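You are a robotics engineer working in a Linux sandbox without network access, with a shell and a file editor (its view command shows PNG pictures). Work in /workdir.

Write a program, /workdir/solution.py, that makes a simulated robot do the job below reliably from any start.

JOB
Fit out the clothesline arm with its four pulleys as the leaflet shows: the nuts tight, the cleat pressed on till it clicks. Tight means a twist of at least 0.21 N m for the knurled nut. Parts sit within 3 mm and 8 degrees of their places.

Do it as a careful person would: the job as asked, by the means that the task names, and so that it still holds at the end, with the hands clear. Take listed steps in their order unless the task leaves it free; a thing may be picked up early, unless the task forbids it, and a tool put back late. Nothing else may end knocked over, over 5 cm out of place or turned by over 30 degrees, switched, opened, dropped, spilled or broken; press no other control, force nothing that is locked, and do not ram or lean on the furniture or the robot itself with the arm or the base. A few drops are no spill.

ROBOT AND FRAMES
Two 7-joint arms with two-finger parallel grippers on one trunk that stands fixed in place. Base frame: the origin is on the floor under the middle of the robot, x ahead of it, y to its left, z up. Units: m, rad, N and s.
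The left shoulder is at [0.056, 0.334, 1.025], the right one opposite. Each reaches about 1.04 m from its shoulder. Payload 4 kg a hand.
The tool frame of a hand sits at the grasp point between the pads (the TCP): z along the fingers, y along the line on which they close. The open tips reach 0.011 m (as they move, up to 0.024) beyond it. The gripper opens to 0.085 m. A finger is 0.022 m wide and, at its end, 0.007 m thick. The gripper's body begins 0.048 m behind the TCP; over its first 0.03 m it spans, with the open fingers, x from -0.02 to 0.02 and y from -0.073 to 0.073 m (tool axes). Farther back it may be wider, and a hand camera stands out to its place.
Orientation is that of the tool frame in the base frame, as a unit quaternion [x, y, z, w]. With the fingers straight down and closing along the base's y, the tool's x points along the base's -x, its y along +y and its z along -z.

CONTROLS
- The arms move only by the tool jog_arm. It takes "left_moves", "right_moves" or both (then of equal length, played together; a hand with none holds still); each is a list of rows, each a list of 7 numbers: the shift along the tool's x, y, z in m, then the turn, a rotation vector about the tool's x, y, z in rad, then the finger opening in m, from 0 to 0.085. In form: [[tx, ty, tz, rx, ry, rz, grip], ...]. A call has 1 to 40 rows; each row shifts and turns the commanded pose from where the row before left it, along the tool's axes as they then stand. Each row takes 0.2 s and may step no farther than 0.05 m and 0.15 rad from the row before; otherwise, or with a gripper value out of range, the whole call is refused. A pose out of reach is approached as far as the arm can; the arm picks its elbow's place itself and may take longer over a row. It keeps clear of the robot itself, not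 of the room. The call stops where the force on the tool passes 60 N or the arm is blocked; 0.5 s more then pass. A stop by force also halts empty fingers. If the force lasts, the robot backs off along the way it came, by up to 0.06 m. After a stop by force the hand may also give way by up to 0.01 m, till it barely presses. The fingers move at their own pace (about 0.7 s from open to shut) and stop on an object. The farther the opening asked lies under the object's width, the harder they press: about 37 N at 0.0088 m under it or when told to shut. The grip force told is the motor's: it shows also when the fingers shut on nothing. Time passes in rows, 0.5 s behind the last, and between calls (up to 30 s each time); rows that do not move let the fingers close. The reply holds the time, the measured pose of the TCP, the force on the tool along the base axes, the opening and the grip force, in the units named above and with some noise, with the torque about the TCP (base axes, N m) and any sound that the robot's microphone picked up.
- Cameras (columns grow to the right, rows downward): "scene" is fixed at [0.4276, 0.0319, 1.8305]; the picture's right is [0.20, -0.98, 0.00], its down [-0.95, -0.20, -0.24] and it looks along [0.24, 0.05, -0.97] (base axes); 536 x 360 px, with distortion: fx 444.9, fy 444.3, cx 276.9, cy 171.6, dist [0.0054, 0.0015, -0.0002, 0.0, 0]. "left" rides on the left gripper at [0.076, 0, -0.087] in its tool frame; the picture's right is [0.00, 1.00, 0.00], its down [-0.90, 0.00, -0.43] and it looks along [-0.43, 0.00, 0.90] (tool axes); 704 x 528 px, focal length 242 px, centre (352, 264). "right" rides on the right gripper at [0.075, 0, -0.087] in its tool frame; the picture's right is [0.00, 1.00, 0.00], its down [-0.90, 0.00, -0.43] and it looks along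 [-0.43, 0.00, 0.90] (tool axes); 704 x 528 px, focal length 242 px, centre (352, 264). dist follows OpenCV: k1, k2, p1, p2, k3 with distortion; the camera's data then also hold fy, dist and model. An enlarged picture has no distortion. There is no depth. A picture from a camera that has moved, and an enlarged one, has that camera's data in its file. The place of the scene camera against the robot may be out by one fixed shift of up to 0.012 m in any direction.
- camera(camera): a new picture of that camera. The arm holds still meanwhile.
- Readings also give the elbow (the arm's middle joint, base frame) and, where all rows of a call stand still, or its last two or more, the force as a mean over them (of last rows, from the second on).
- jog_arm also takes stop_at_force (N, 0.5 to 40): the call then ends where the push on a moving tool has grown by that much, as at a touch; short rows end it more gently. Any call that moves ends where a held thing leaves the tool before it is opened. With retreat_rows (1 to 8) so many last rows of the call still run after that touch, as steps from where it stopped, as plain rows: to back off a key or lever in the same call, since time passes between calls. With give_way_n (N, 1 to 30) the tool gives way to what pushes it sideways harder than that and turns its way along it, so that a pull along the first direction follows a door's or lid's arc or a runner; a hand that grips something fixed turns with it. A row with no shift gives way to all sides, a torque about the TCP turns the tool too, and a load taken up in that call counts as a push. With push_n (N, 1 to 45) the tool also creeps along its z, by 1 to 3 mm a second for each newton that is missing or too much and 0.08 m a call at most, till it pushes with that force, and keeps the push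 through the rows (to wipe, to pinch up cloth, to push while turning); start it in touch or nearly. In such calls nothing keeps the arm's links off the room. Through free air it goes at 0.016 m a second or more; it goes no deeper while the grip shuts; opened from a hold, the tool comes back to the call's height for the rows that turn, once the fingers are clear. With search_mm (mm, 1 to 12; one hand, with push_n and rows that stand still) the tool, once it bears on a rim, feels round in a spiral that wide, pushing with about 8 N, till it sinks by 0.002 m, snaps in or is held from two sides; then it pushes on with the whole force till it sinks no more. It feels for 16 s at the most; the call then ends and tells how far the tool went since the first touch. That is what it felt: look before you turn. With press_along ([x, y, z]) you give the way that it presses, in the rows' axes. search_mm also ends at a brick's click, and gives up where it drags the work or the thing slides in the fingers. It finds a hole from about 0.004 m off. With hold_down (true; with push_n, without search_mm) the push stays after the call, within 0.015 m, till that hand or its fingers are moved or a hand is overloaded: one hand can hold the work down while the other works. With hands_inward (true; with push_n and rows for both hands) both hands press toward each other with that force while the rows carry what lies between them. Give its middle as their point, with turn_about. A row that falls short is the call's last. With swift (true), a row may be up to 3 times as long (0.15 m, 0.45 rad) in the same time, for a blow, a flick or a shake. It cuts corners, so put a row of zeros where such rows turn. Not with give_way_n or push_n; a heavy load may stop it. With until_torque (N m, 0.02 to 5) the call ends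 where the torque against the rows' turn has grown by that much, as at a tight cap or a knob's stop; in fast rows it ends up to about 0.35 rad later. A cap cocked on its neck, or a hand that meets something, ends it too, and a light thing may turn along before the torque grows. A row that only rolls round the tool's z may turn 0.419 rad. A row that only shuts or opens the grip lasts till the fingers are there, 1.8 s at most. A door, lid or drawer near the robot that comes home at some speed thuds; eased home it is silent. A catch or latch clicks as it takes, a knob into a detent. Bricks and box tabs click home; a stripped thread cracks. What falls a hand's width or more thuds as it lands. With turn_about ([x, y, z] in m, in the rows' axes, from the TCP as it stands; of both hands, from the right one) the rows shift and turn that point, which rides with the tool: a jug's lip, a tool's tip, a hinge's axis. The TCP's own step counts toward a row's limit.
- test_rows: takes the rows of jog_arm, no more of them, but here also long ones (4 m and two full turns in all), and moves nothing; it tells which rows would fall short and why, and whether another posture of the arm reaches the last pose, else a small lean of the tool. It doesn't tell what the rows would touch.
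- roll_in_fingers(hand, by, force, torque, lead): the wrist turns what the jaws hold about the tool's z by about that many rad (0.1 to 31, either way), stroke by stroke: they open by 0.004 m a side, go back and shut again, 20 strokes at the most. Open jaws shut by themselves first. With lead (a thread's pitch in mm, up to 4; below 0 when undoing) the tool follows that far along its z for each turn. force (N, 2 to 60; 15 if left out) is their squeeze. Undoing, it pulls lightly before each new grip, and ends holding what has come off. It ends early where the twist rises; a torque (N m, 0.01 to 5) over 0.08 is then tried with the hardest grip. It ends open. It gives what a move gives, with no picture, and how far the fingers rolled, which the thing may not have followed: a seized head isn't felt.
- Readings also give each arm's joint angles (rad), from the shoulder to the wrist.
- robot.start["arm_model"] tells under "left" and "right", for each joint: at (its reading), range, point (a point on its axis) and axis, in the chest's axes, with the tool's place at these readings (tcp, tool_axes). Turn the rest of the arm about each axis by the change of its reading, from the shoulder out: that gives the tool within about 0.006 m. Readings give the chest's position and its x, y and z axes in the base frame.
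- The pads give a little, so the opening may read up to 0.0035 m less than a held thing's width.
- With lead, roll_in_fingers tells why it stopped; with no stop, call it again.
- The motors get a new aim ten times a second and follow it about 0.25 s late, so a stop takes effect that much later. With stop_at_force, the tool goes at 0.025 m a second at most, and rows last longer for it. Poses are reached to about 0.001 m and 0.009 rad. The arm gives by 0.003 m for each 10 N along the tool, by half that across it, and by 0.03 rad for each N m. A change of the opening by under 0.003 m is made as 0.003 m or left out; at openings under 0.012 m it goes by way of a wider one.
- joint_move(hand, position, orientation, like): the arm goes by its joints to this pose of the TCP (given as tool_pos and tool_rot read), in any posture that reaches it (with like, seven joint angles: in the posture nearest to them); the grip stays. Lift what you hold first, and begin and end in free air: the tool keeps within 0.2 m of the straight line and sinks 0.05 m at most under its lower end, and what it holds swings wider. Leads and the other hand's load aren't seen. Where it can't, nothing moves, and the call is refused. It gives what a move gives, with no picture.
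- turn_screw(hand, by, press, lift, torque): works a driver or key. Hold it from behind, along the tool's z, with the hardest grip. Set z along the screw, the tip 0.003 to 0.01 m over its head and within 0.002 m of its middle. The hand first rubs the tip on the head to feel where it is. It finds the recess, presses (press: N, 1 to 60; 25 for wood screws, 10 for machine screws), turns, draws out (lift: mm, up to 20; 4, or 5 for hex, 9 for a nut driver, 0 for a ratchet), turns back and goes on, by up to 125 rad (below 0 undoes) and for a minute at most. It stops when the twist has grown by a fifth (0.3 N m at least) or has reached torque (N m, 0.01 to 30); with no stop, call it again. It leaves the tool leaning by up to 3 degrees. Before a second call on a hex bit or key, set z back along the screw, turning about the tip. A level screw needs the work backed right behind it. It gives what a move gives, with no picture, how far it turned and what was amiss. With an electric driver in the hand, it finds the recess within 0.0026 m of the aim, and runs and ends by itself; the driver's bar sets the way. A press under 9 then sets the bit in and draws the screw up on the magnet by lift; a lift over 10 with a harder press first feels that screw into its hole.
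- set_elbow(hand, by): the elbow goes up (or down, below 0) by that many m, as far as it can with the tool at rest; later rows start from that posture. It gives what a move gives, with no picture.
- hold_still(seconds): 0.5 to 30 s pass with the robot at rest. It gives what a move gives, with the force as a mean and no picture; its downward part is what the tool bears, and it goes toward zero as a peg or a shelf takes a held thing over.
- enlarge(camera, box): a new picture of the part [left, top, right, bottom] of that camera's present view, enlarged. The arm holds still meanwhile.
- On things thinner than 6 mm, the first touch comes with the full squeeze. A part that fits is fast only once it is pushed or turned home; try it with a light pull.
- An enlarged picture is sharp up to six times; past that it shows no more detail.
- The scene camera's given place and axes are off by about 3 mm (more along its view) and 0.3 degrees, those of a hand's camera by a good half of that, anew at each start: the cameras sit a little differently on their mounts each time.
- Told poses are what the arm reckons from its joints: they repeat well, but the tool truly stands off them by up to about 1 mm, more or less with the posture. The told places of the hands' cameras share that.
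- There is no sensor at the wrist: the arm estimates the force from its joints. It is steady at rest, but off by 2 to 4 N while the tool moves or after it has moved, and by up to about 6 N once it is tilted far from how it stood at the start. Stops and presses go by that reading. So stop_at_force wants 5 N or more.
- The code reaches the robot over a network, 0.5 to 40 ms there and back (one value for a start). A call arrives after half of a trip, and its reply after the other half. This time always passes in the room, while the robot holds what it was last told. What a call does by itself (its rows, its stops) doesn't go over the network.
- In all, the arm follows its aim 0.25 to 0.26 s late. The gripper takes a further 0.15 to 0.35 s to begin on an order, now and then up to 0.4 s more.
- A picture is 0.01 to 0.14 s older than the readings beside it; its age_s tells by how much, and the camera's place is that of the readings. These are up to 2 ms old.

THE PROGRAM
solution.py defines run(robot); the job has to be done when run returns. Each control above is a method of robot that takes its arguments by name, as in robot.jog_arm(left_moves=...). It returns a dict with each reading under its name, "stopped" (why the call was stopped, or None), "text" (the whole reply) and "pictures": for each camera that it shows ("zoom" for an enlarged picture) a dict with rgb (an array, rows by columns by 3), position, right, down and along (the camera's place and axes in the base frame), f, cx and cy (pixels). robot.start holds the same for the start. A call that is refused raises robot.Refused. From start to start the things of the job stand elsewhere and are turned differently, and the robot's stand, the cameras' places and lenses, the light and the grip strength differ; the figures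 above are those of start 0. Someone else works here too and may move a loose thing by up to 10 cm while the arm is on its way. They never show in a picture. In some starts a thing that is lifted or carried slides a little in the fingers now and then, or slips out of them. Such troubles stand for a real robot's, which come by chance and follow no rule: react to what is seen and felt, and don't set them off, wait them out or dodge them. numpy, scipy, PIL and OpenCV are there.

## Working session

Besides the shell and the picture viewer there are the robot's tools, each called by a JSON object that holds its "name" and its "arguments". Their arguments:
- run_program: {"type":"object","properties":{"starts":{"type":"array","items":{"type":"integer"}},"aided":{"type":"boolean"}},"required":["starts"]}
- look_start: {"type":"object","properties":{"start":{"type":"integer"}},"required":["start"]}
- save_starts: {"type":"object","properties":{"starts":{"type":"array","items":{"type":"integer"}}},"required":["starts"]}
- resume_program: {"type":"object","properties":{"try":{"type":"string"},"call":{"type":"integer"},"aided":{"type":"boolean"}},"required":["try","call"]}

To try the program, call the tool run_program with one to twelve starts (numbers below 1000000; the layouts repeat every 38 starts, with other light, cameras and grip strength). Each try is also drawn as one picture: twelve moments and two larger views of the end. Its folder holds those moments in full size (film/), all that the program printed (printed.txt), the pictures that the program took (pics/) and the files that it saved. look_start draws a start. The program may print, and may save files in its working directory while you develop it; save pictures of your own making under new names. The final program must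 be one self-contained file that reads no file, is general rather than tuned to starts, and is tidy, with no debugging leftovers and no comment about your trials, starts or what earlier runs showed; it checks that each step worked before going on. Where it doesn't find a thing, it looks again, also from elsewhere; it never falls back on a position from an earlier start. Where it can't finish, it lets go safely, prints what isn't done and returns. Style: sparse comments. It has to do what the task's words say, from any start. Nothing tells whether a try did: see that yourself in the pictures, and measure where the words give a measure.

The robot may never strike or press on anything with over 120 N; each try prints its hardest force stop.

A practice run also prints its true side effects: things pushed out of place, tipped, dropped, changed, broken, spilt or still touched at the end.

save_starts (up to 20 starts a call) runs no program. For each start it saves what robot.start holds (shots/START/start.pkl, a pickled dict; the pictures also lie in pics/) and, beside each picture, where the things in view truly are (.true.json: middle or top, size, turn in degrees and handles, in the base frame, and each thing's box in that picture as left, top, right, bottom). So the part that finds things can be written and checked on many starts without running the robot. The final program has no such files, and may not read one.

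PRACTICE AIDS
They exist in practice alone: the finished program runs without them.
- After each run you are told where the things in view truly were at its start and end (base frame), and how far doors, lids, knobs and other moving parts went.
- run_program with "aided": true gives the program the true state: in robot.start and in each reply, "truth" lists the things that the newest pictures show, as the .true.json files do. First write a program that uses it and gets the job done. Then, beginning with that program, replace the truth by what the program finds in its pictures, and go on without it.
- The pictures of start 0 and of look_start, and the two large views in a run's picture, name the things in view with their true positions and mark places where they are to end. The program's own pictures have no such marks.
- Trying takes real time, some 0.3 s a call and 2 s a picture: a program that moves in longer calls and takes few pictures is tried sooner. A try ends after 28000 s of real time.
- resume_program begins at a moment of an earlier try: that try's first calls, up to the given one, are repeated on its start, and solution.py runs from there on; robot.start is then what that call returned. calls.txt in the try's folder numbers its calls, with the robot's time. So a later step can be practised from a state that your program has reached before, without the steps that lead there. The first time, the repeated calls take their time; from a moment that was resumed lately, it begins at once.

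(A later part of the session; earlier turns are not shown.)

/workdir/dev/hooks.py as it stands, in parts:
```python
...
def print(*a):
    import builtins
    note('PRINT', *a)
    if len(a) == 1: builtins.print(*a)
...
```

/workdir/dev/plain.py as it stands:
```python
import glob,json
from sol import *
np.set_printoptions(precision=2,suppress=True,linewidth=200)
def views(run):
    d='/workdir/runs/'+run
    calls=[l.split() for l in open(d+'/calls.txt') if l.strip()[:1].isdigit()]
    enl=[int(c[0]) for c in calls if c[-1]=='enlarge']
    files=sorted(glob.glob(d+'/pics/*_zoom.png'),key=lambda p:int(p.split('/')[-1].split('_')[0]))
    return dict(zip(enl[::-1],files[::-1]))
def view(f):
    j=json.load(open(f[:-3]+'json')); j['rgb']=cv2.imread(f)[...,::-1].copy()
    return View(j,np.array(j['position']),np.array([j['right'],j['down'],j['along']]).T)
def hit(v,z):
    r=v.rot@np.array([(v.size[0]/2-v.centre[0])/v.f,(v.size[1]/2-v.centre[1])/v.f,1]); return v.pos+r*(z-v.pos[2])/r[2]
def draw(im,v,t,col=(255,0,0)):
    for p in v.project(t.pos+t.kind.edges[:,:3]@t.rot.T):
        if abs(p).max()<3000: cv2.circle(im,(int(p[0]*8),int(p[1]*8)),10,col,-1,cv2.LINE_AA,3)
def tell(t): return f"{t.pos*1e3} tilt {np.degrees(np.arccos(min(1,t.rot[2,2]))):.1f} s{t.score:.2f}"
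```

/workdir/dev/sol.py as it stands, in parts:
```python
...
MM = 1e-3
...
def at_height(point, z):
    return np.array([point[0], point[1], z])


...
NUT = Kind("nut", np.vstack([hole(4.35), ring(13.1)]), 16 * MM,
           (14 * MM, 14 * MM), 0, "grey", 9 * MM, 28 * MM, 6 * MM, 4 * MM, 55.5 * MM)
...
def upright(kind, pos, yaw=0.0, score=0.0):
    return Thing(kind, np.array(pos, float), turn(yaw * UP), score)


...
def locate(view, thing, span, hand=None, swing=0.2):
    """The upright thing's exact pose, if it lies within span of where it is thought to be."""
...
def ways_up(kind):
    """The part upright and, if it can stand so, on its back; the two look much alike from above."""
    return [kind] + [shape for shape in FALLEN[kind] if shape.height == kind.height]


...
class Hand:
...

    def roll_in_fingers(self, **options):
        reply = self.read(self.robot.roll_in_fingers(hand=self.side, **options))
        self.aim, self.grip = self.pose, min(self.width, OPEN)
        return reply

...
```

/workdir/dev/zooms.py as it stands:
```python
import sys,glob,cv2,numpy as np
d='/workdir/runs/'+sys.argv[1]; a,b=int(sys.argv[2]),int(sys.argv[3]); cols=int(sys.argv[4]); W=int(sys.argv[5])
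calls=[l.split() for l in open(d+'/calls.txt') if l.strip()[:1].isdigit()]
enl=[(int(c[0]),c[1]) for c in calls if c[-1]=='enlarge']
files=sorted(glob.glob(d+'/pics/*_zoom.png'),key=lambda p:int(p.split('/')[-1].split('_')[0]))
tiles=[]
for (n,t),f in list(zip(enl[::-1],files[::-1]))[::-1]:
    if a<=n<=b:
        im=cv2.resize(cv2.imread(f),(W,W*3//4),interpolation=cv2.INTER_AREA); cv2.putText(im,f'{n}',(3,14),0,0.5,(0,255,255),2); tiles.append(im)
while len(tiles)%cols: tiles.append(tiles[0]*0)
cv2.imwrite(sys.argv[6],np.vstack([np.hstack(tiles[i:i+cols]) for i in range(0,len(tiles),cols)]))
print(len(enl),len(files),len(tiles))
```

{"name": "run_program", "arguments": {"starts": [30,31,32,33,34,35,36,37,102,100,121,131]}}

```text
start 30: the program ran to its end; ended at 933 s after 435 calls; force stops 0; side effects: none; picture: runs/039_start30/film.png
truly, at the start (base frame, m): clothesline arm middle [0.653, 0.048, 0.77], turned -75.0 degrees; pulley bush middle [0.519, 0.478, 0.753], turned -89.0 degrees; line pulley middle [0.676, 0.45, 0.751], turned -89.0 degrees; line guard middle [0.712, -0.192, 0.758], turned -85.0 degrees; pulley bush middle [0.52, 0.424, 0.753], turned -89.0 degrees; line pulley middle [0.677, 0.35, 0.751], turned -89.0 degrees; line guard middle [0.717, -0.246, 0.758], turned -85.0 degrees; pulley bush middle [0.521, 0.37, 0.753], turned -89.0 degrees; line pulley middle [0.59, 0.448, 0.751], turned -89.0 degrees; line guard middle [0.722, -0.299, 0.758], turned -85.0 degrees; pulley bush middle [0.522, 0.316, 0.753], turned -89.0 degrees; line pulley middle [0.591, 0.348, 0.751], turned -89.0 degrees; line guard middle [0.727, -0.353, 0.758], turned -85.0 degrees; knurled nut middle [0.63, -0.199, 0.752], turned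 -85.0 degrees; knurled nut middle [0.635, -0.253, 0.752], turned -85.0 degrees; knurled nut middle [0.64, -0.307, 0.752], turned -85.0 degrees
truly, at the end (base frame, m): clothesline arm middle [0.652, 0.047, 0.77], turned -75.0 degrees; pulley bush middle [0.68, -0.062, 0.767], turned 142.0 degrees; line pulley middle [0.66, 0.016, 0.768], turned -132.0 degrees; line guard middle [0.641, 0.093, 0.765], turned -76.0 degrees; pulley bush middle [0.621, 0.171, 0.767], turned -117.0 degrees; line pulley middle [0.68, -0.062, 0.768], turned -124.0 degrees; line guard middle [0.681, -0.062, 0.765], turned -75.0 degrees; pulley bush middle [0.64, 0.093, 0.767], turned -117.0 degrees; line pulley middle [0.64, 0.093, 0.768], turned -124.0 degrees; line guard middle [0.661, 0.015, 0.765], turned 105.0 degrees; pulley bush middle [0.66, 0.016, 0.767], turned -27.0 degrees; line pulley middle [0.62, 0.171, 0.768], turned -107.0 degrees; line guard middle [0.62, 0.171, 0.765], turned 105.0 degrees; knurled nut middle [0.66, 0.016, 0.788], turned 70.0 degrees; knurled nut middle [0.62, 0.17, 0.788], turned 176.0 degrees; knurled nut middle [0.64, 0.093, 0.788], turned 177.0 degrees
the nut was not gripped; trying again

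start 31: the program ran to its end; ended at 1033 s after 488 calls; force stops 0; side effects: none; picture: runs/039_start31/film.png
truly, at the start (base frame, m): clothesline arm middle [0.728, -0.012, 0.77], turned -86.0 degrees; pulley bush middle [0.597, 0.406, 0.753], turned -92.0 degrees; line pulley middle [0.752, 0.371, 0.751], turned -92.0 degrees; line guard middle [0.745, -0.256, 0.758], turned -91.0 degrees; pulley bush middle [0.596, 0.352, 0.753], turned -92.0 degrees; line pulley middle [0.749, 0.271, 0.751], turned -92.0 degrees; line guard middle [0.744, -0.31, 0.758], turned -91.0 degrees; pulley bush middle [0.594, 0.298, 0.753], turned -92.0 degrees; line pulley middle [0.666, 0.373, 0.751], turned -92.0 degrees; line guard middle [0.743, -0.364, 0.758], turned -91.0 degrees; pulley bush middle [0.593, 0.244, 0.753], turned -92.0 degrees; line pulley middle [0.664, 0.273, 0.751], turned -92.0 degrees; line guard middle [0.742, -0.418, 0.758], turned -91.0 degrees; knurled nut middle [0.662, -0.254, 0.752], turned -91.0 degrees; knurled nut middle [0.661, -0.308, 0.752], turned -91.0 degrees; knurled nut middle [0.66, -0.362, 0.752], turned -91.0 degrees
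truly, at the end (base frame, m): clothesline arm middle [0.675, -0.012, 0.77], turned -79.0 degrees; pulley bush middle [0.681, -0.043, 0.767], turned 141.0 degrees; line pulley middle [0.695, -0.122, 0.768], turned -130.0 degrees; line guard middle [0.651, 0.115, 0.765], turned -79.0 degrees; pulley bush middle [0.651, 0.114, 0.767], turned -114.0 degrees; line pulley middle [0.68, -0.043, 0.768], turned -117.0 degrees; line guard middle [0.665, 0.035, 0.765], turned -79.0 degrees; pulley bush middle [0.666, 0.035, 0.767], turned -114.0 degrees; line pulley middle [0.665, 0.035, 0.768], turned -126.0 degrees; line guard middle [0.681, -0.044, 0.765], turned 101.0 degrees; pulley bush middle [0.696, -0.121, 0.767], turned -122.0 degrees; line pulley middle [0.65, 0.114, 0.768], turned -106.0 degrees; line guard middle [0.696, -0.122, 0.765], turned 101.0 degrees; knurled nut middle [0.681, -0.043, 0.788], turned 72.0 degrees; knurled nut middle [0.65, 0.114, 0.788], turned 174.0 degrees; knurled nut middle [0.666, 0.036, 0.788], turned 173.0 degrees
the left hand did not get there: stopped in row 4 (left hand): the held thing left the tool; the commanded pose is now the measured one; trying again
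the bush was not gripped; trying again

start 32: the program ran to its end; ended at 1004 s after 459 calls; force stops 0; side effects: none; picture: runs/039_start32/film.png
truly, at the start (base frame, m): clothesline arm middle [0.751, -0.018, 0.77], turned -87.0 degrees; pulley bush middle [0.585, 0.399, 0.753], turned -83.0 degrees; line pulley middle [0.744, 0.389, 0.751], turned -83.0 degrees; line guard middle [0.745, -0.26, 0.758], turned -90.0 degrees; pulley bush middle [0.592, 0.346, 0.753], turned -83.0 degrees; line pulley middle [0.757, 0.29, 0.751], turned -83.0 degrees; line guard middle [0.745, -0.314, 0.758], turned -90.0 degrees; pulley bush middle [0.599, 0.292, 0.753], turned -83.0 degrees; line pulley middle [0.658, 0.378, 0.751], turned -83.0 degrees; line guard middle [0.745, -0.368, 0.758], turned -90.0 degrees; pulley bush middle [0.606, 0.239, 0.753], turned -83.0 degrees; line pulley middle [0.671, 0.279, 0.751], turned -83.0 degrees; line guard middle [0.745, -0.422, 0.758], turned -90.0 degrees; knurled nut middle [0.662, -0.26, 0.752], turned -90.0 degrees; knurled nut middle [0.662, -0.314, 0.752], turned -90.0 degrees; knurled nut middle [0.662, -0.368, 0.752], turned -90.0 degrees
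truly, at the end (base frame, m): clothesline arm middle [0.675, -0.017, 0.77], turned -78.0 degrees; pulley bush middle [0.698, -0.126, 0.767], turned -35.0 degrees; line pulley middle [0.698, -0.127, 0.768], turned -123.0 degrees; line guard middle [0.666, 0.03, 0.765], turned -78.0 degrees; pulley bush middle [0.665, 0.03, 0.767], turned -113.0 degrees; line pulley middle [0.681, -0.048, 0.768], turned -111.0 degrees; line guard middle [0.682, -0.048, 0.765], turned -78.0 degrees; pulley bush middle [0.649, 0.107, 0.767], turned -98.0 degrees; line pulley middle [0.665, 0.031, 0.767], turned -113.0 degrees; line guard middle [0.698, -0.126, 0.765], turned 102.0 degrees; pulley bush middle [0.682, -0.048, 0.767], turned -26.0 degrees; line pulley middle [0.648, 0.107, 0.768], turned -98.0 degrees; line guard middle [0.648, 0.107, 0.765], turned 102.0 degrees; knurled nut middle [0.698, -0.127, 0.788], turned 58.0 degrees; knurled nut middle [0.648, 0.108, 0.788], turned 176.0 degrees; knurled nut middle [0.665, 0.03, 0.788], turned 172.0 degrees
the bush was not gripped; trying again

start 33: the program ran to its end; ended at 924 s after 450 calls; force stops 0; side effects: none; picture: runs/039_start33/film.png
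truly, at the start (base frame, m): clothesline arm middle [0.632, 0.089, 0.77], turned -93.0 degrees; pulley bush middle [0.516, 0.503, 0.753], turned -87.0 degrees; line pulley middle [0.673, 0.481, 0.751], turned -87.0 degrees; line guard middle [0.672, -0.164, 0.758], turned -93.0 degrees; pulley bush middle [0.519, 0.449, 0.753], turned -87.0 degrees; line pulley middle [0.678, 0.381, 0.751], turned -87.0 degrees; line guard middle [0.669, -0.218, 0.758], turned -93.0 degrees; pulley bush middle [0.521, 0.395, 0.753], turned -87.0 degrees; line pulley middle [0.587, 0.476, 0.751], turned -87.0 degrees; line guard middle [0.666, -0.272, 0.758], turned -93.0 degrees; pulley bush middle [0.524, 0.341, 0.753], turned -87.0 degrees; line pulley middle [0.593, 0.376, 0.751], turned -87.0 degrees; line guard middle [0.663, -0.326, 0.758], turned -93.0 degrees; knurled nut middle [0.589, -0.16, 0.752], turned -93.0 degrees; knurled nut middle [0.586, -0.214, 0.752], turned -93.0 degrees; knurled nut middle [0.583, -0.268, 0.752], turned -93.0 degrees
truly, at the end (base frame, m): clothesline arm middle [0.633, 0.087, 0.77], turned -93.0 degrees; pulley bush middle [0.631, 0.055, 0.767], turned 166.0 degrees; line pulley middle [0.636, 0.135, 0.768], turned -120.0 degrees; line guard middle [0.639, 0.216, 0.765], turned -93.0 degrees; pulley bush middle [0.64, 0.215, 0.767], turned -115.0 degrees; line pulley middle [0.64, 0.214, 0.768], turned -105.0 degrees; line guard middle [0.636, 0.135, 0.765], turned -93.0 degrees; pulley bush middle [0.635, 0.135, 0.767], turned -114.0 degrees; line pulley middle [0.631, 0.055, 0.768], turned -129.0 degrees; line guard middle [0.631, 0.055, 0.765], turned -93.0 degrees; pulley bush middle [0.627, -0.025, 0.767], turned -50.0 degrees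; line pulley middle [0.627, -0.024, 0.768], turned -124.0 degrees; line guard middle [0.627, -0.025, 0.765], turned -93.0 degrees; knurled nut middle [0.632, 0.055, 0.788], turned 81.0 degrees; knurled nut middle [0.636, 0.135, 0.788], turned 174.0 degrees; knurled nut middle [0.639, 0.215, 0.788], turned -175.0 degrees
the nut was not gripped; trying again

start 34: the program ran to its end; ended at 954 s after 440 calls; force stops 0; side effects: none; picture: runs/039_start34/film.png
truly, at the start (base frame, m): clothesline arm middle [0.694, 0.037, 0.77], turned -86.0 degrees; pulley bush middle [0.606, 0.47, 0.753], turned -101.0 degrees; line pulley middle [0.754, 0.41, 0.751], turned -101.0 degrees; line guard middle [0.713, -0.207, 0.758], turned -92.0 degrees; pulley bush middle [0.596, 0.416, 0.753], turned -101.0 degrees; line pulley middle [0.735, 0.312, 0.751], turned -101.0 degrees; line guard middle [0.711, -0.261, 0.758], turned -92.0 degrees; pulley bush middle [0.586, 0.363, 0.753], turned -101.0 degrees; line pulley middle [0.669, 0.426, 0.751], turned -101.0 degrees; line guard middle [0.709, -0.315, 0.758], turned -92.0 degrees; pulley bush middle [0.576, 0.31, 0.753], turned -101.0 degrees; line pulley middle [0.65, 0.328, 0.751], turned -101.0 degrees; line guard middle [0.707, -0.369, 0.758], turned -92.0 degrees; knurled nut middle [0.63, -0.204, 0.752], turned -92.0 degrees; knurled nut middle [0.628, -0.257, 0.752], turned -92.0 degrees; knurled nut middle [0.626, -0.311, 0.752], turned -92.0 degrees
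truly, at the end (base frame, m): clothesline arm middle [0.663, 0.057, 0.77], turned -84.0 degrees; pulley bush middle [0.666, 0.026, 0.767], turned 139.0 degrees; line pulley middle [0.674, -0.055, 0.768], turned -138.0 degrees; line guard middle [0.648, 0.185, 0.765], turned -84.0 degrees; pulley bush middle [0.658, 0.105, 0.767], turned -130.0 degrees; line pulley middle [0.649, 0.184, 0.767], turned -118.0 degrees; line guard middle [0.658, 0.105, 0.765], turned -85.0 degrees; pulley bush middle [0.649, 0.184, 0.767], turned -121.0 degrees; line pulley middle [0.666, 0.025, 0.768], turned -136.0 degrees; line guard middle [0.667, 0.025, 0.765], turned -84.0 degrees; pulley bush middle [0.675, -0.054, 0.767], turned -178.0 degrees; line pulley middle [0.658, 0.105, 0.768], turned -122.0 degrees; line guard middle [0.675, -0.055, 0.765], turned 96.0 degrees; knurled nut middle [0.666, 0.025, 0.788], turned 88.0 degrees; knurled nut middle [0.658, 0.105, 0.788], turned 175.0 degrees; knurled nut middle [0.649, 0.184, 0.788], turned 178.0 degrees

start 35: the program ran to its end; ended at 852 s after 406 calls; force stops 0; side effects: none; picture: runs/039_start35/film.png
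truly, at the start (base frame, m): clothesline arm middle [0.564, -0.012, 0.77], turned -111.0 degrees; pulley bush middle [0.407, 0.413, 0.753], turned -83.0 degrees; line pulley middle [0.565, 0.401, 0.751], turned -83.0 degrees; line guard middle [0.639, -0.268, 0.758], turned -97.0 degrees; pulley bush middle [0.413, 0.359, 0.753], turned -83.0 degrees; line pulley middle [0.577, 0.301, 0.751], turned -83.0 degrees; line guard middle [0.632, -0.321, 0.758], turned -97.0 degrees; pulley bush middle [0.419, 0.306, 0.753], turned -83.0 degrees; line pulley middle [0.48, 0.39, 0.751], turned -83.0 degrees; line guard middle [0.625, -0.375, 0.758], turned -97.0 degrees; pulley bush middle [0.425, 0.252, 0.753], turned -83.0 degrees; line pulley middle [0.491, 0.291, 0.751], turned -83.0 degrees; line guard middle [0.618, -0.428, 0.758], turned -97.0 degrees; knurled nut middle [0.556, -0.257, 0.752], turned -97.0 degrees; knurled nut middle [0.549, -0.311, 0.752], turned -97.0 degrees; knurled nut middle [0.543, -0.364, 0.752], turned -97.0 degrees
truly, at the end (base frame, m): clothesline arm middle [0.561, -0.012, 0.77], turned -111.0 degrees; pulley bush middle [0.521, -0.116, 0.767], turned 150.0 degrees; line pulley middle [0.521, -0.116, 0.768], turned -135.0 degrees; line guard middle [0.608, 0.108, 0.765], turned -111.0 degrees; pulley bush middle [0.579, 0.033, 0.767], turned -118.0 degrees; line pulley middle [0.55, -0.043, 0.768], turned -117.0 degrees; line guard middle [0.578, 0.032, 0.765], turned -111.0 degrees; pulley bush middle [0.609, 0.107, 0.767], turned -101.0 degrees; line pulley middle [0.608, 0.107, 0.768], turned -113.0 degrees; line guard middle [0.521, -0.116, 0.765], turned -112.0 degrees; pulley bush middle [0.55, -0.042, 0.767], turned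 -58.0 degrees; line pulley middle [0.579, 0.033, 0.768], turned -107.0 degrees; line guard middle [0.549, -0.042, 0.765], turned 69.0 degrees; knurled nut middle [0.55, -0.042, 0.788], turned 73.0 degrees; knurled nut middle [0.608, 0.107, 0.788], turned 168.0 degrees; knurled nut middle [0.579, 0.033, 0.788], turned 144.0 degrees

start 36: the program ran to its end; ended at 904 s after 411 calls; force stops 0; side effects: none; picture: runs/039_start36/film.png
truly, at the start (base frame, m): clothesline arm middle [0.608, 0.085, 0.77], turned -77.0 degrees; pulley bush middle [0.508, 0.486, 0.753], turned -85.0 degrees; line pulley middle [0.666, 0.468, 0.751], turned -85.0 degrees; line guard middle [0.654, -0.156, 0.758], turned -87.0 degrees; pulley bush middle [0.512, 0.432, 0.753], turned -85.0 degrees; line pulley middle [0.674, 0.368, 0.751], turned -85.0 degrees; line guard middle [0.656, -0.21, 0.758], turned -87.0 degrees; pulley bush middle [0.517, 0.378, 0.753], turned -85.0 degrees; line pulley middle [0.58, 0.461, 0.751], turned -85.0 degrees; line guard middle [0.659, -0.264, 0.758], turned -87.0 degrees; pulley bush middle [0.522, 0.324, 0.753], turned -85.0 degrees; line pulley middle [0.589, 0.361, 0.751], turned -85.0 degrees; line guard middle [0.662, -0.318, 0.758], turned -87.0 degrees; knurled nut middle [0.571, -0.16, 0.752], turned -87.0 degrees; knurled nut middle [0.574, -0.214, 0.752], turned -87.0 degrees; knurled nut middle [0.577, -0.268, 0.752], turned -87.0 degrees
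truly, at the end (base frame, m): clothesline arm middle [0.603, 0.088, 0.77], turned -77.0 degrees; pulley bush middle [0.628, -0.021, 0.767], turned 174.0 degrees; line pulley middle [0.627, -0.021, 0.767], turned -131.0 degrees; line guard middle [0.575, 0.213, 0.765], turned -77.0 degrees; pulley bush middle [0.575, 0.213, 0.767], turned -111.0 degrees; line pulley middle [0.609, 0.058, 0.767], turned -118.0 degrees; line guard middle [0.592, 0.135, 0.765], turned -77.0 degrees; pulley bush middle [0.592, 0.135, 0.767], turned -111.0 degrees; line pulley middle [0.592, 0.135, 0.767], turned -120.0 degrees; line guard middle [0.61, 0.057, 0.765], turned -78.0 degrees; pulley bush middle [0.61, 0.057, 0.767], turned -25.0 degrees; line pulley middle [0.575, 0.213, 0.768], turned -101.0 degrees; line guard middle [0.627, -0.02, 0.765], turned 102.0 degrees; knurled nut middle [0.61, 0.057, 0.788], turned 73.0 degrees; knurled nut middle [0.575, 0.213, 0.788], turned 89.0 degrees; knurled nut middle [0.592, 0.135, 0.788], turned 166.0 degrees

start 37: the program ran to its end; ended at 885 s after 399 calls; force stops 0; side effects: none; picture: runs/039_start37/film.png
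truly, at the start (base frame, m): clothesline arm middle [0.659, -0.05, 0.77], turned -105.0 degrees; pulley bush middle [0.589, 0.356, 0.753], turned -92.0 degrees; line pulley middle [0.744, 0.32, 0.751], turned -92.0 degrees; line guard middle [0.722, -0.296, 0.758], turned -82.0 degrees; pulley bush middle [0.588, 0.302, 0.753], turned -92.0 degrees; line pulley middle [0.741, 0.22, 0.751], turned -92.0 degrees; line guard middle [0.73, -0.349, 0.758], turned -82.0 degrees; pulley bush middle [0.586, 0.248, 0.753], turned -92.0 degrees; line pulley middle [0.658, 0.323, 0.751], turned -92.0 degrees; line guard middle [0.737, -0.403, 0.758], turned -82.0 degrees; pulley bush middle [0.584, 0.194, 0.753], turned -92.0 degrees; line pulley middle [0.655, 0.223, 0.751], turned -92.0 degrees; line guard middle [0.744, -0.456, 0.758], turned -82.0 degrees; knurled nut middle [0.64, -0.307, 0.752], turned -82.0 degrees; knurled nut middle [0.647, -0.361, 0.752], turned -82.0 degrees; knurled nut middle [0.655, -0.414, 0.752], turned -82.0 degrees
truly, at the end (base frame, m): clothesline arm middle [0.64, -0.051, 0.77], turned -104.0 degrees; pulley bush middle [0.613, -0.159, 0.767], turned 135.0 degrees; line pulley middle [0.613, -0.159, 0.768], turned -139.0 degrees; line guard middle [0.612, -0.159, 0.765], turned 76.0 degrees; pulley bush middle [0.671, 0.073, 0.767], turned -112.0 degrees; line pulley middle [0.632, -0.082, 0.767], turned -118.0 degrees; line guard middle [0.632, -0.082, 0.765], turned 76.0 degrees; pulley bush middle [0.652, -0.004, 0.767], turned -113.0 degrees; line pulley middle [0.651, -0.004, 0.768], turned -123.0 degrees; line guard middle [0.651, -0.005, 0.765], turned 76.0 degrees; pulley bush middle [0.632, -0.082, 0.767], turned -34.0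 degrees; line pulley middle [0.671, 0.073, 0.768], turned -103.0 degrees; line guard middle [0.671, 0.072, 0.765], turned 76.0 degrees; knurled nut middle [0.612, -0.16, 0.788], turned -131.0 degrees; knurled nut middle [0.671, 0.073, 0.788], turned 169.0 degrees; knurled nut middle [0.651, -0.004, 0.788], turned 164.0 degrees

start 102: the program ran to its end; ended at 961 s after 440 calls; force stops 0; side effects: none; picture: runs/039_start102/film.png
truly, at the start (base frame, m): clothesline arm middle [0.694, 0.077, 0.77], turned -88.0 degrees; pulley bush middle [0.504, 0.476, 0.753], turned -74.0 degrees; line pulley middle [0.663, 0.49, 0.751], turned -74.0 degrees; line guard middle [0.683, -0.163, 0.758], turned -86.0 degrees; pulley bush middle [0.519, 0.424, 0.753], turned -74.0 degrees; line pulley middle [0.691, 0.394, 0.751], turned -74.0 degrees; line guard middle [0.686, -0.216, 0.758], turned -86.0 degrees; pulley bush middle [0.534, 0.372, 0.753], turned -74.0 degrees; line pulley middle [0.58, 0.466, 0.751], turned -74.0 degrees; line guard middle [0.689, -0.27, 0.758], turned -86.0 degrees; pulley bush middle [0.55, 0.32, 0.753], turned -74.0 degrees; line pulley middle [0.608, 0.37, 0.751], turned -74.0 degrees; line guard middle [0.693, -0.324, 0.758], turned -86.0 degrees; knurled nut middle [0.6, -0.168, 0.752], turned -86.0 degrees; knurled nut middle [0.603, -0.222, 0.752], turned -86.0 degrees; knurled nut middle [0.607, -0.276, 0.752], turned -86.0 degrees
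truly, at the end (base frame, m): clothesline arm middle [0.666, 0.07, 0.77], turned -86.0 degrees; pulley bush middle [0.669, 0.038, 0.767], turned 152.0 degrees; line pulley middle [0.674, -0.042, 0.768], turned -119.0 degrees; line guard middle [0.657, 0.199, 0.765], turned -86.0 degrees; pulley bush middle [0.663, 0.118, 0.767], turned -104.0 degrees; line pulley middle [0.663, 0.117, 0.768], turned -99.0 degrees; line guard middle [0.662, 0.117, 0.765], turned -86.0 degrees; pulley bush middle [0.657, 0.198, 0.767], turned -92.0 degrees; line pulley middle [0.669, 0.038, 0.768], turned -114.0 degrees; line guard middle [0.669, 0.038, 0.765], turned -86.0 degrees; pulley bush middle [0.675, -0.042, 0.767], turned -24.0 degrees; line pulley middle [0.657, 0.197, 0.768], turned -91.0 degrees; line guard middle [0.675, -0.042, 0.765], turned 94.0 degrees; knurled nut middle [0.669, 0.038, 0.788], turned 102.0 degrees; knurled nut middle [0.663, 0.118, 0.788], turned 176.0 degrees; knurled nut middle [0.657, 0.198, 0.788], turned -177.0 degrees

start 100: the program ran to its end; ended at 916 s after 411 calls; force stops 0; side effects: none; picture: runs/039_start100/film.png
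truly, at the start (base frame, m): clothesline arm middle [0.687, -0.061, 0.77], turned -89.0 degrees; pulley bush middle [0.573, 0.364, 0.753], turned -95.0 degrees; line pulley middle [0.725, 0.319, 0.751], turned -95.0 degrees; line guard middle [0.737, -0.315, 0.758], turned -97.0 degrees; pulley bush middle [0.568, 0.31, 0.753], turned -95.0 degrees; line pulley middle [0.716, 0.219, 0.751], turned -95.0 degrees; line guard middle [0.731, -0.369, 0.758], turned -97.0 degrees; pulley bush middle [0.563, 0.256, 0.753], turned -95.0 degrees; line pulley middle [0.64, 0.327, 0.751], turned -95.0 degrees; line guard middle [0.725, -0.423, 0.758], turned -97.0 degrees; pulley bush middle [0.558, 0.203, 0.753], turned -95.0 degrees; line pulley middle [0.631, 0.227, 0.751], turned -95.0 degrees; line guard middle [0.718, -0.476, 0.758], turned -97.0 degrees; knurled nut middle [0.655, -0.306, 0.752], turned -97.0 degrees; knurled nut middle [0.649, -0.359, 0.752], turned -97.0 degrees; knurled nut middle [0.642, -0.413, 0.752], turned -97.0 degrees
truly, at the end (base frame, m): clothesline arm middle [0.664, -0.07, 0.77], turned -87.0 degrees; pulley bush middle [0.67, -0.181, 0.767], turned 135.0 degrees; line pulley middle [0.666, -0.102, 0.768], turned -131.0 degrees; line guard middle [0.656, 0.058, 0.765], turned -87.0 degrees; pulley bush middle [0.657, 0.058, 0.767], turned -118.0 degrees; line pulley middle [0.66, -0.022, 0.768], turned -120.0 degrees; line guard middle [0.665, -0.102, 0.765], turned -86.0 degrees; pulley bush middle [0.66, -0.022, 0.767], turned -121.0 degrees; line pulley middle [0.671, -0.181, 0.768], turned -131.0 degrees; line guard middle [0.67, -0.182, 0.765], turned 93.0 degrees; pulley bush middle [0.666, -0.102, 0.767], turned -131.0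 degrees; line pulley middle [0.656, 0.058, 0.768], turned -110.0 degrees; line guard middle [0.661, -0.021, 0.765], turned 93.0 degrees; knurled nut middle [0.665, -0.102, 0.788], turned 68.0 degrees; knurled nut middle [0.656, 0.058, 0.788], turned 100.0 degrees; knurled nut middle [0.661, -0.022, 0.788], turned 152.0 degrees

start 121: the program ran to its end; ended at 870 s after 413 calls; force stops 0; side effects: none; picture: runs/039_start121/film.png
truly, at the start (base frame, m): clothesline arm middle [0.601, 0.088, 0.77], turned -80.0 degrees; pulley bush middle [0.48, 0.497, 0.753], turned -86.0 degrees; line pulley middle [0.638, 0.477, 0.751], turned -86.0 degrees; line guard middle [0.6, -0.159, 0.758], turned -90.0 degrees; pulley bush middle [0.484, 0.443, 0.753], turned -86.0 degrees; line pulley middle [0.645, 0.378, 0.751], turned -86.0 degrees; line guard middle [0.6, -0.213, 0.758], turned -90.0 degrees; pulley bush middle [0.488, 0.389, 0.753], turned -86.0 degrees; line pulley middle [0.552, 0.471, 0.751], turned -86.0 degrees; line guard middle [0.6, -0.267, 0.758], turned -90.0 degrees; pulley bush middle [0.492, 0.336, 0.753], turned -86.0 degrees; line pulley middle [0.559, 0.371, 0.751], turned -86.0 degrees; line guard middle [0.6, -0.321, 0.758], turned -90.0 degrees; knurled nut middle [0.517, -0.159, 0.752], turned -90.0 degrees; knurled nut middle [0.517, -0.213, 0.752], turned -90.0 degrees; knurled nut middle [0.517, -0.267, 0.752], turned -90.0 degrees
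truly, at the end (base frame, m): clothesline arm middle [0.601, 0.091, 0.77], turned -81.0 degrees; pulley bush middle [0.606, 0.059, 0.767], turned 163.0 degrees; line pulley middle [0.618, -0.021, 0.768], turned -140.0 degrees; line guard middle [0.582, 0.218, 0.765], turned -81.0 degrees; pulley bush middle [0.582, 0.217, 0.767], turned -115.0 degrees; line pulley middle [0.594, 0.138, 0.768], turned -103.0 degrees; line guard middle [0.594, 0.139, 0.765], turned -81.0 degrees; pulley bush middle [0.594, 0.138, 0.767], turned -115.0 degrees; line pulley middle [0.607, 0.059, 0.768], turned -132.0 degrees; line guard middle [0.607, 0.059, 0.765], turned -81.0 degrees; pulley bush middle [0.619, -0.02, 0.767], turned -51.0 degrees; line pulley middle [0.582, 0.217, 0.768], turned -104.0 degrees; line guard middle [0.619, -0.02, 0.765], turned -81.0 degrees; knurled nut middle [0.581, 0.217, 0.788], turned -168.0 degrees; knurled nut middle [0.606, 0.059, 0.788], turned 141.0 degrees; knurled nut middle [0.594, 0.138, 0.788], turned 174.0 degrees
the pulley was not gripped; trying again

start 131: the program ran to its end; ended at 819 s after 382 calls; force stops 0; side effects: none; picture: runs/039_start131/film.png
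truly, at the start (base frame, m): clothesline arm middle [0.57, -0.066, 0.77], turned -91.0 degrees; pulley bush middle [0.464, 0.339, 0.753], turned -87.0 degrees; line pulley middle [0.621, 0.317, 0.751], turned -87.0 degrees; line guard middle [0.6, -0.309, 0.758], turned -90.0 degrees; pulley bush middle [0.467, 0.285, 0.753], turned -87.0 degrees; line pulley middle [0.627, 0.217, 0.751], turned -87.0 degrees; line guard middle [0.6, -0.363, 0.758], turned -90.0 degrees; pulley bush middle [0.47, 0.231, 0.753], turned -87.0 degrees; line pulley middle [0.535, 0.312, 0.751], turned -87.0 degrees; line guard middle [0.6, -0.417, 0.758], turned -90.0 degrees; pulley bush middle [0.473, 0.177, 0.753], turned -87.0 degrees; line pulley middle [0.541, 0.212, 0.751], turned -87.0 degrees; line guard middle [0.6, -0.471, 0.758], turned -90.0 degrees; knurled nut middle [0.517, -0.309, 0.752], turned -90.0 degrees; knurled nut middle [0.517, -0.363, 0.752], turned -90.0 degrees; knurled nut middle [0.517, -0.417, 0.752], turned -90.0 degrees
truly, at the end (base frame, m): clothesline arm middle [0.569, -0.065, 0.77], turned -92.0 degrees; pulley bush middle [0.565, -0.176, 0.767], turned -45.0 degrees; line pulley middle [0.568, -0.096, 0.768], turned -125.0 degrees; line guard middle [0.565, -0.176, 0.765], turned -92.0 degrees; pulley bush middle [0.571, -0.017, 0.767], turned -113.0 degrees; line pulley middle [0.574, 0.063, 0.768], turned -103.0 degrees; line guard middle [0.568, -0.097, 0.765], turned 88.0 degrees; pulley bush middle [0.574, 0.063, 0.767], turned -101.0 degrees; line pulley middle [0.565, -0.176, 0.768], turned -129.0 degrees; line guard middle [0.571, -0.017, 0.765], turned 88.0 degrees; pulley bush middle [0.568, -0.096, 0.767], turned -155.0 degrees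; line pulley middle [0.571, -0.017, 0.767], turned -107.0 degrees; line guard middle [0.574, 0.063, 0.765], turned 88.0 degrees; knurled nut middle [0.565, -0.177, 0.788], turned 57.0 degrees; knurled nut middle [0.574, 0.063, 0.788], turned 170.0 degrees; knurled nut middle [0.571, -0.017, 0.788], turned 159.0 degrees
```

```bash
cd /workdir/dev; md5sum ../solution.py; cat endviews.py; python3 endviews.py 039 30 31 32 33 34 35; cp /tmp/ends.png /tmp/ends_a.png; python3 endviews.py 039 36 37 102 100 121 131; cp /tmp/ends.png /tmp/ends_b.png; ls ../runs/039_start30 ../runs/039_start30/film; tail -12 ../runs/039_start30/calls.txt | cut -c1-200
```

```text
9b6ea4c51f9b8e1378b2b760601dd47e  ../solution.py
import sys,glob,cv2,numpy as np
tiles=[]
for s in sys.argv[2:]:
    d=f'/workdir/runs/{sys.argv[1]}_start{s}'
    f=cv2.imread(d+'/film.png'); z=cv2.imread(sorted(glob.glob(d+'/pics/*_zoom.png'),key=lambda p:int(p.split('/')[-1].split('_')[0]))[-1])
    e=cv2.imread(sorted(glob.glob(d+'/film/11_*'))[0]); h,w=e.shape[:2]
    t=np.hstack([cv2.resize(e,(390,262),interpolation=cv2.INTER_AREA),cv2.resize(z,(349,262),interpolation=cv2.INTER_AREA)])
    cv2.putText(t,s,(5,22),0,0.8,(0,255,255),2); tiles.append(t)
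if len(tiles)%2: tiles.append(tiles[0]*0)
cv2.imwrite('/tmp/ends.png',np.vstack([np.hstack(tiles[i:i+2]) for i in range(0,len(tiles),2)]))
../runs/039_start30:
calls.txt
film
film.png
pics
printed.txt
solution.py

../runs/039_start30/film:
00_0s.png
01_36s.png
02_63s.png
03_104s.png
04_148s.png
05_212s.png
06_270s.png
07_380s.png
08_537s.png
09_712s.png
10_798s.png
11_933s.png
424 920.6 s enlarge
425 920.6 s enlarge
426 922.2 s jog_arm
427 922.2 s enlarge
428 922.9 s jog_arm
429 925.3 s jog_arm
430 928.2 s jog_arm
431 928.9 s jog_arm
432 930.0 s jog_arm
433 931.3 s jog_arm
434 931.3 s enlarge
435 933.0 s jog_arm
```

View /tmp/ends_a.png

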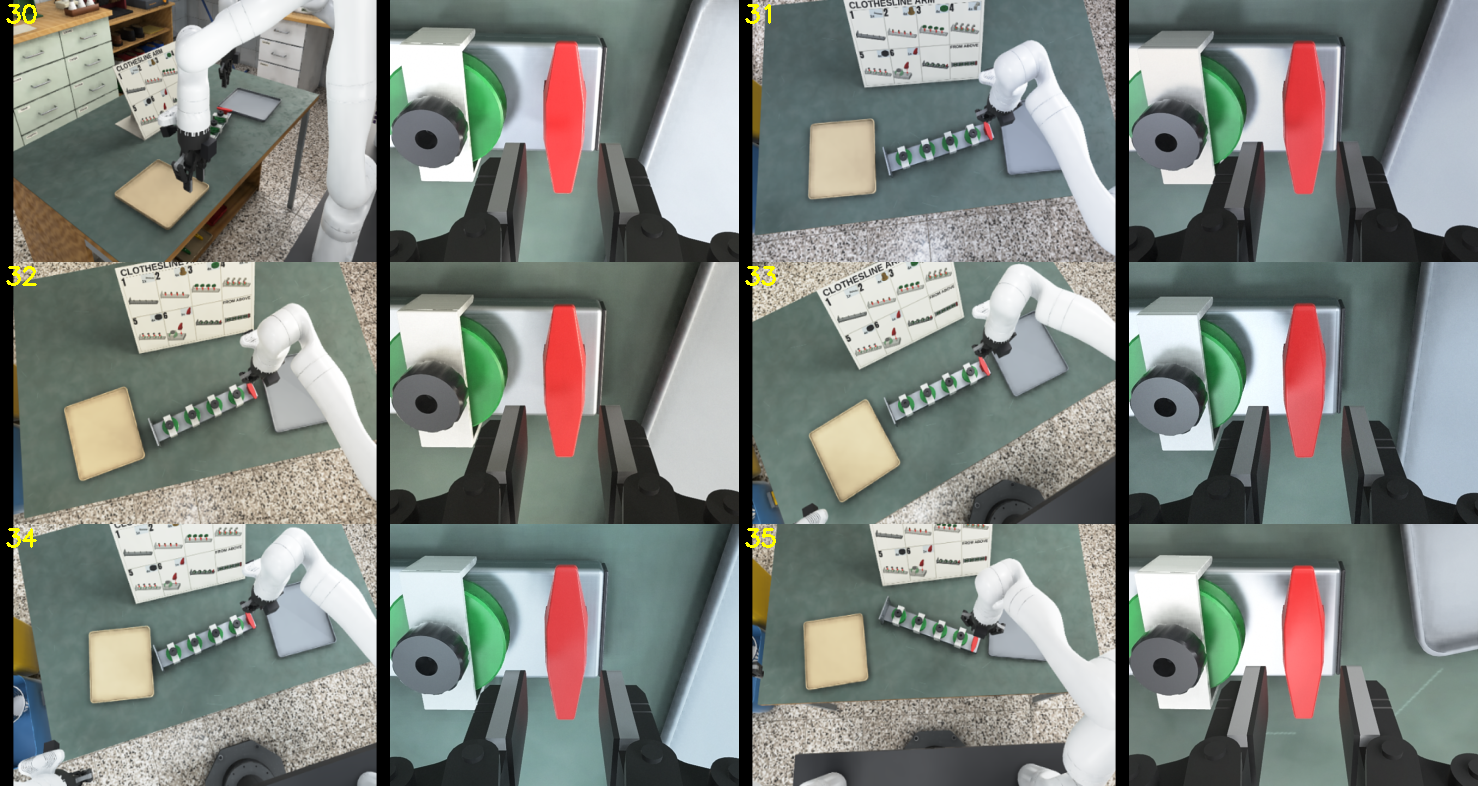

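View /tmp/ends_b.png

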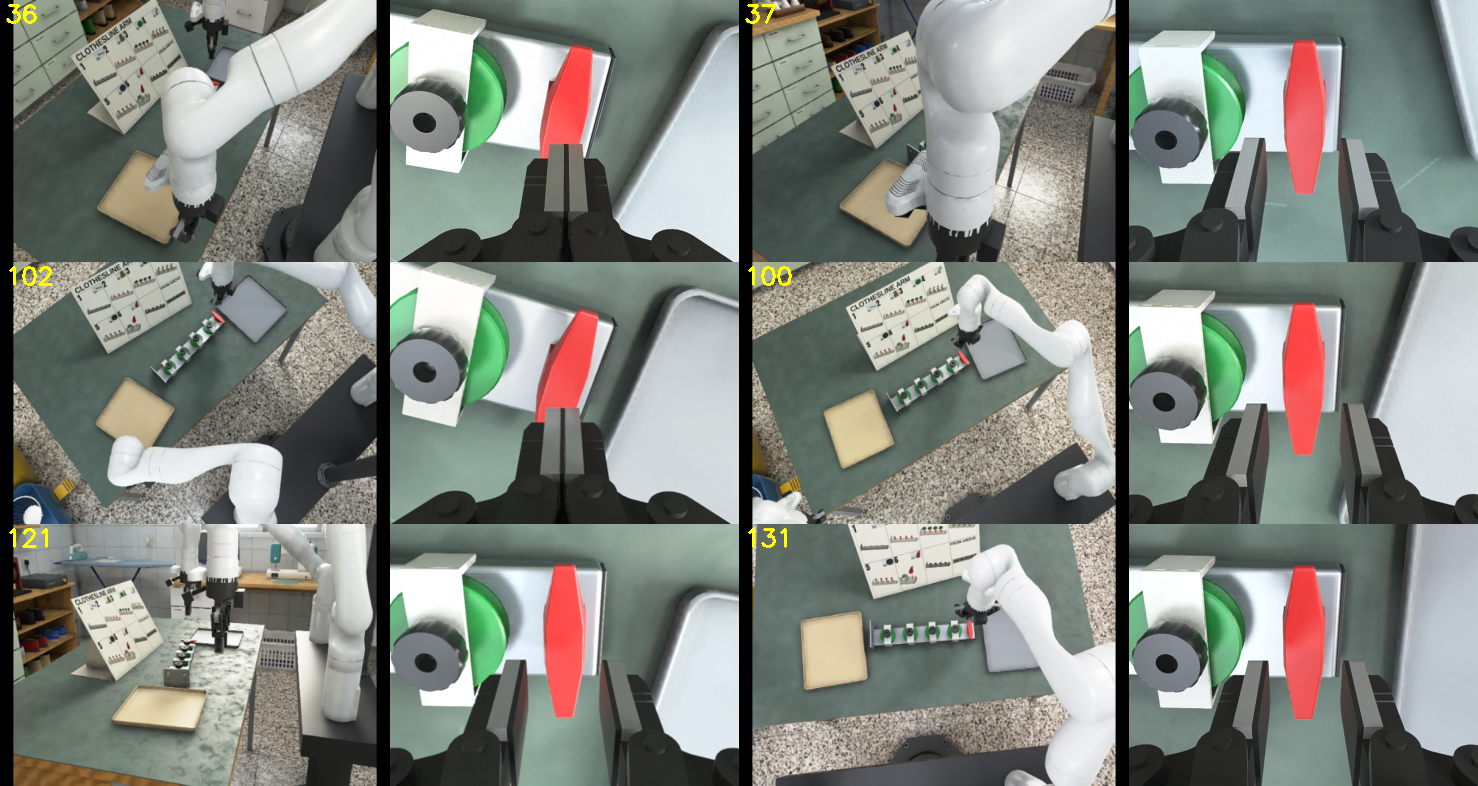

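```bash
cd /workdir/dev; cat > nuts.py <<'EOF'
from plain import *
import sys
tiles=[]
for s in sys.argv[2:]:
    run=f'{sys.argv[1]}_start{s}'; V=views(run)
    calls=[l.split() for l in open(f'/workdir/runs/{run}/calls.txt') if l.strip()[:1].isdigit()]
    rolls=[int(c[0]) for c in calls if c[-1]=='roll_in_fingers']
    shots=sorted({min(n for n in V if n>r) for r in rolls})
    print(s,len(rolls),'rolls',len(shots),'shots',end=' ')
    for n in shots:
        v=view(V[n]); c=hit(v,0.8005)
        fits=[locate(v,upright(k,at_height(c,0.7955)),12*MM) for k in ways_up(NUT)]
        print([round(f.score,2) for f in fits],end=' ')
        h,w=v.rgb.shape[:2]; t=cv2.resize(v.rgb[:,(w-h)//2:(w+h)//2],(170,170),interpolation=cv2.INTER_AREA)[...,::-1].copy()
        cv2.putText(t,s,(3,16),0,0.55,(0,0,255),2); tiles.append(t)
    print()
while len(tiles)%8: tiles.append(tiles[0]*0)
cv2.imwrite('/tmp/nuts.png',np.vstack([np.hstack(tiles[i:i+8]) for i in range(0,len(tiles),8)]))
EOF
python3 nuts.py 039 30 31 32 33 34 35 36 37 102 100 121 131; cat ../runs/039_start*/printed.txt | cut -c1-160
```

```text
30 4 rolls 4 shots [0.93, 0.15] [0.93, 0.12] [0.9, 0.19] [0.88, 0.15] 
31 4 rolls 4 shots [0.94, 0.28] [0.92, 0.15] [0.92, 0.27] [0.86, 0.16] 
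32 4 rolls 4 shots [0.9, 0.28] [0.93, 0.29] [0.91, 0.31] [0.95, 0.29] 
33 4 rolls 4 shots [0.9, 0.12] [0.93, 0.14] [0.89, 0.17] [0.79, 0.19] 
34 4 rolls 4 shots [0.96, 0.31] [0.95, 0.33] [0.91, 0.32] [0.83, 0.14] 
35 4 rolls 4 shots [0.89, 0.13] [0.93, 0.18] [0.91, 0.17] [0.91, 0.14] 
36 4 rolls 4 shots [0.9, 0.13] [0.93, 0.24] [0.94, 0.29] [0.95, 0.29] 
37 4 rolls 4 shots [0.98, 0.23] [0.95, 0.15] [0.92, 0.24] [0.92, 0.17] 
102 4 rolls 4 shots [0.93, 0.15] [0.95, 0.12] [0.86, 0.16] [0.74, 0.12] 
100 4 rolls 4 shots [0.9, 0.31] [0.85, 0.15] [0.86, 0.16] [0.86, 0.15] 
121 4 rolls 4 shots [0.92, 0.12] [0.84, 0.31] [0.94, 0.15] [0.89, 0.11] 
131 4 rolls 4 shots [0.95, 0.32] [0.98, 0.34] [0.98, 0.33] [0.94, 0.31] 
the pulley was not gripped; trying again
the nut was not gripped; trying again
the left hand did not get there: stopped in row 4 (left hand): the held thing left the tool; the commanded pose is now the measured one; trying again
the bush was not gripped; trying again
the bush was not gripped; trying again
the nut was not gripped; trying again
```

View /tmp/nuts.png

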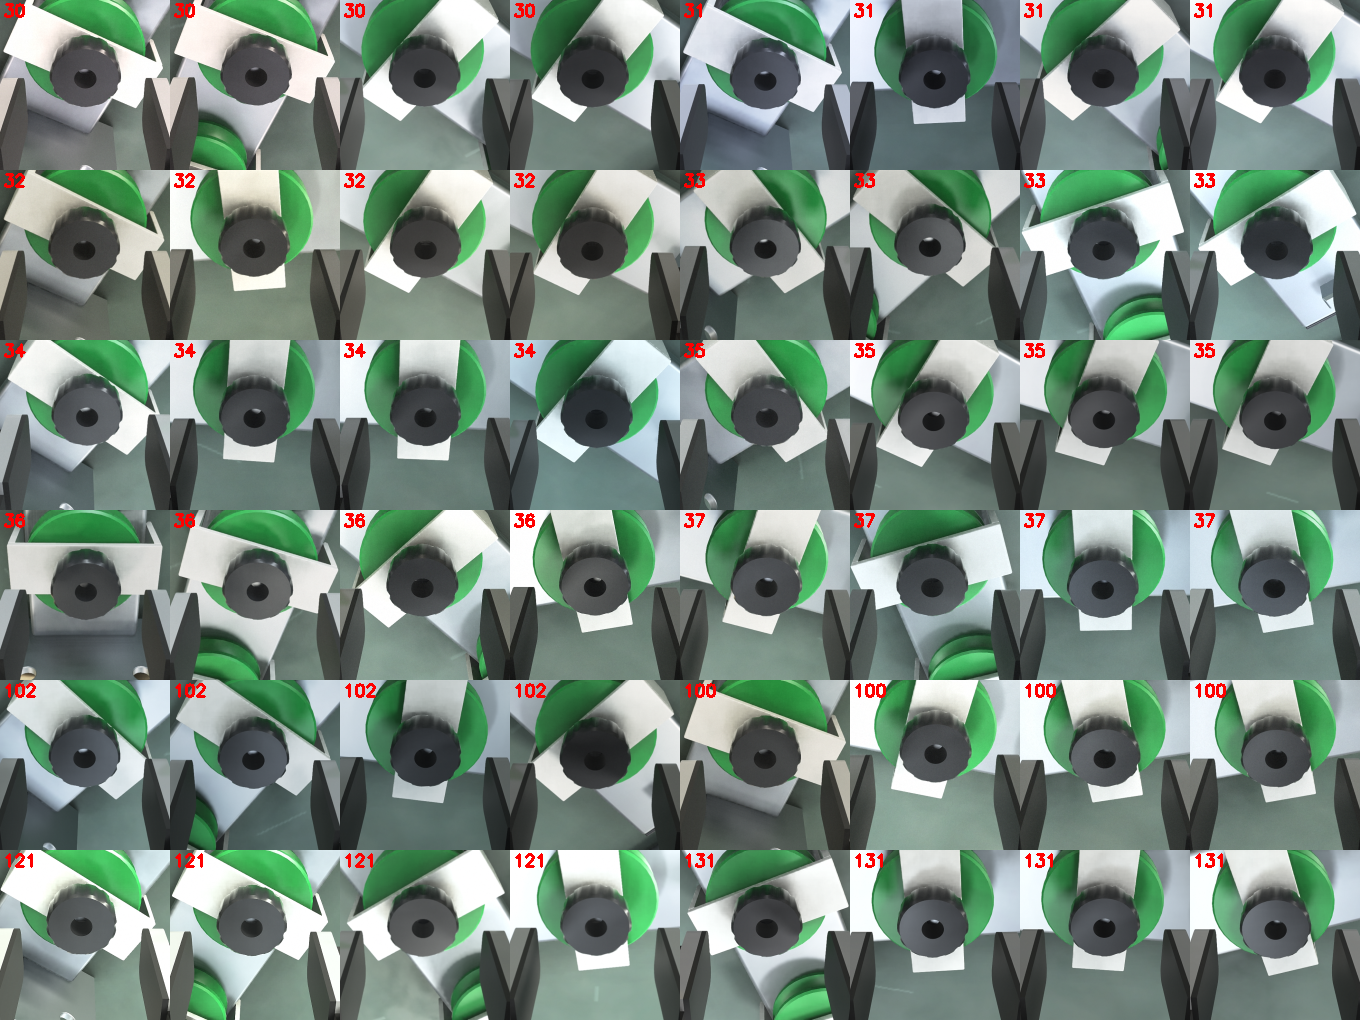

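```bash
cd /workdir/dev; python3 zooms.py 039_start31 52 150 8 185 /tmp/z31.png
```

```text
157 157 40
```

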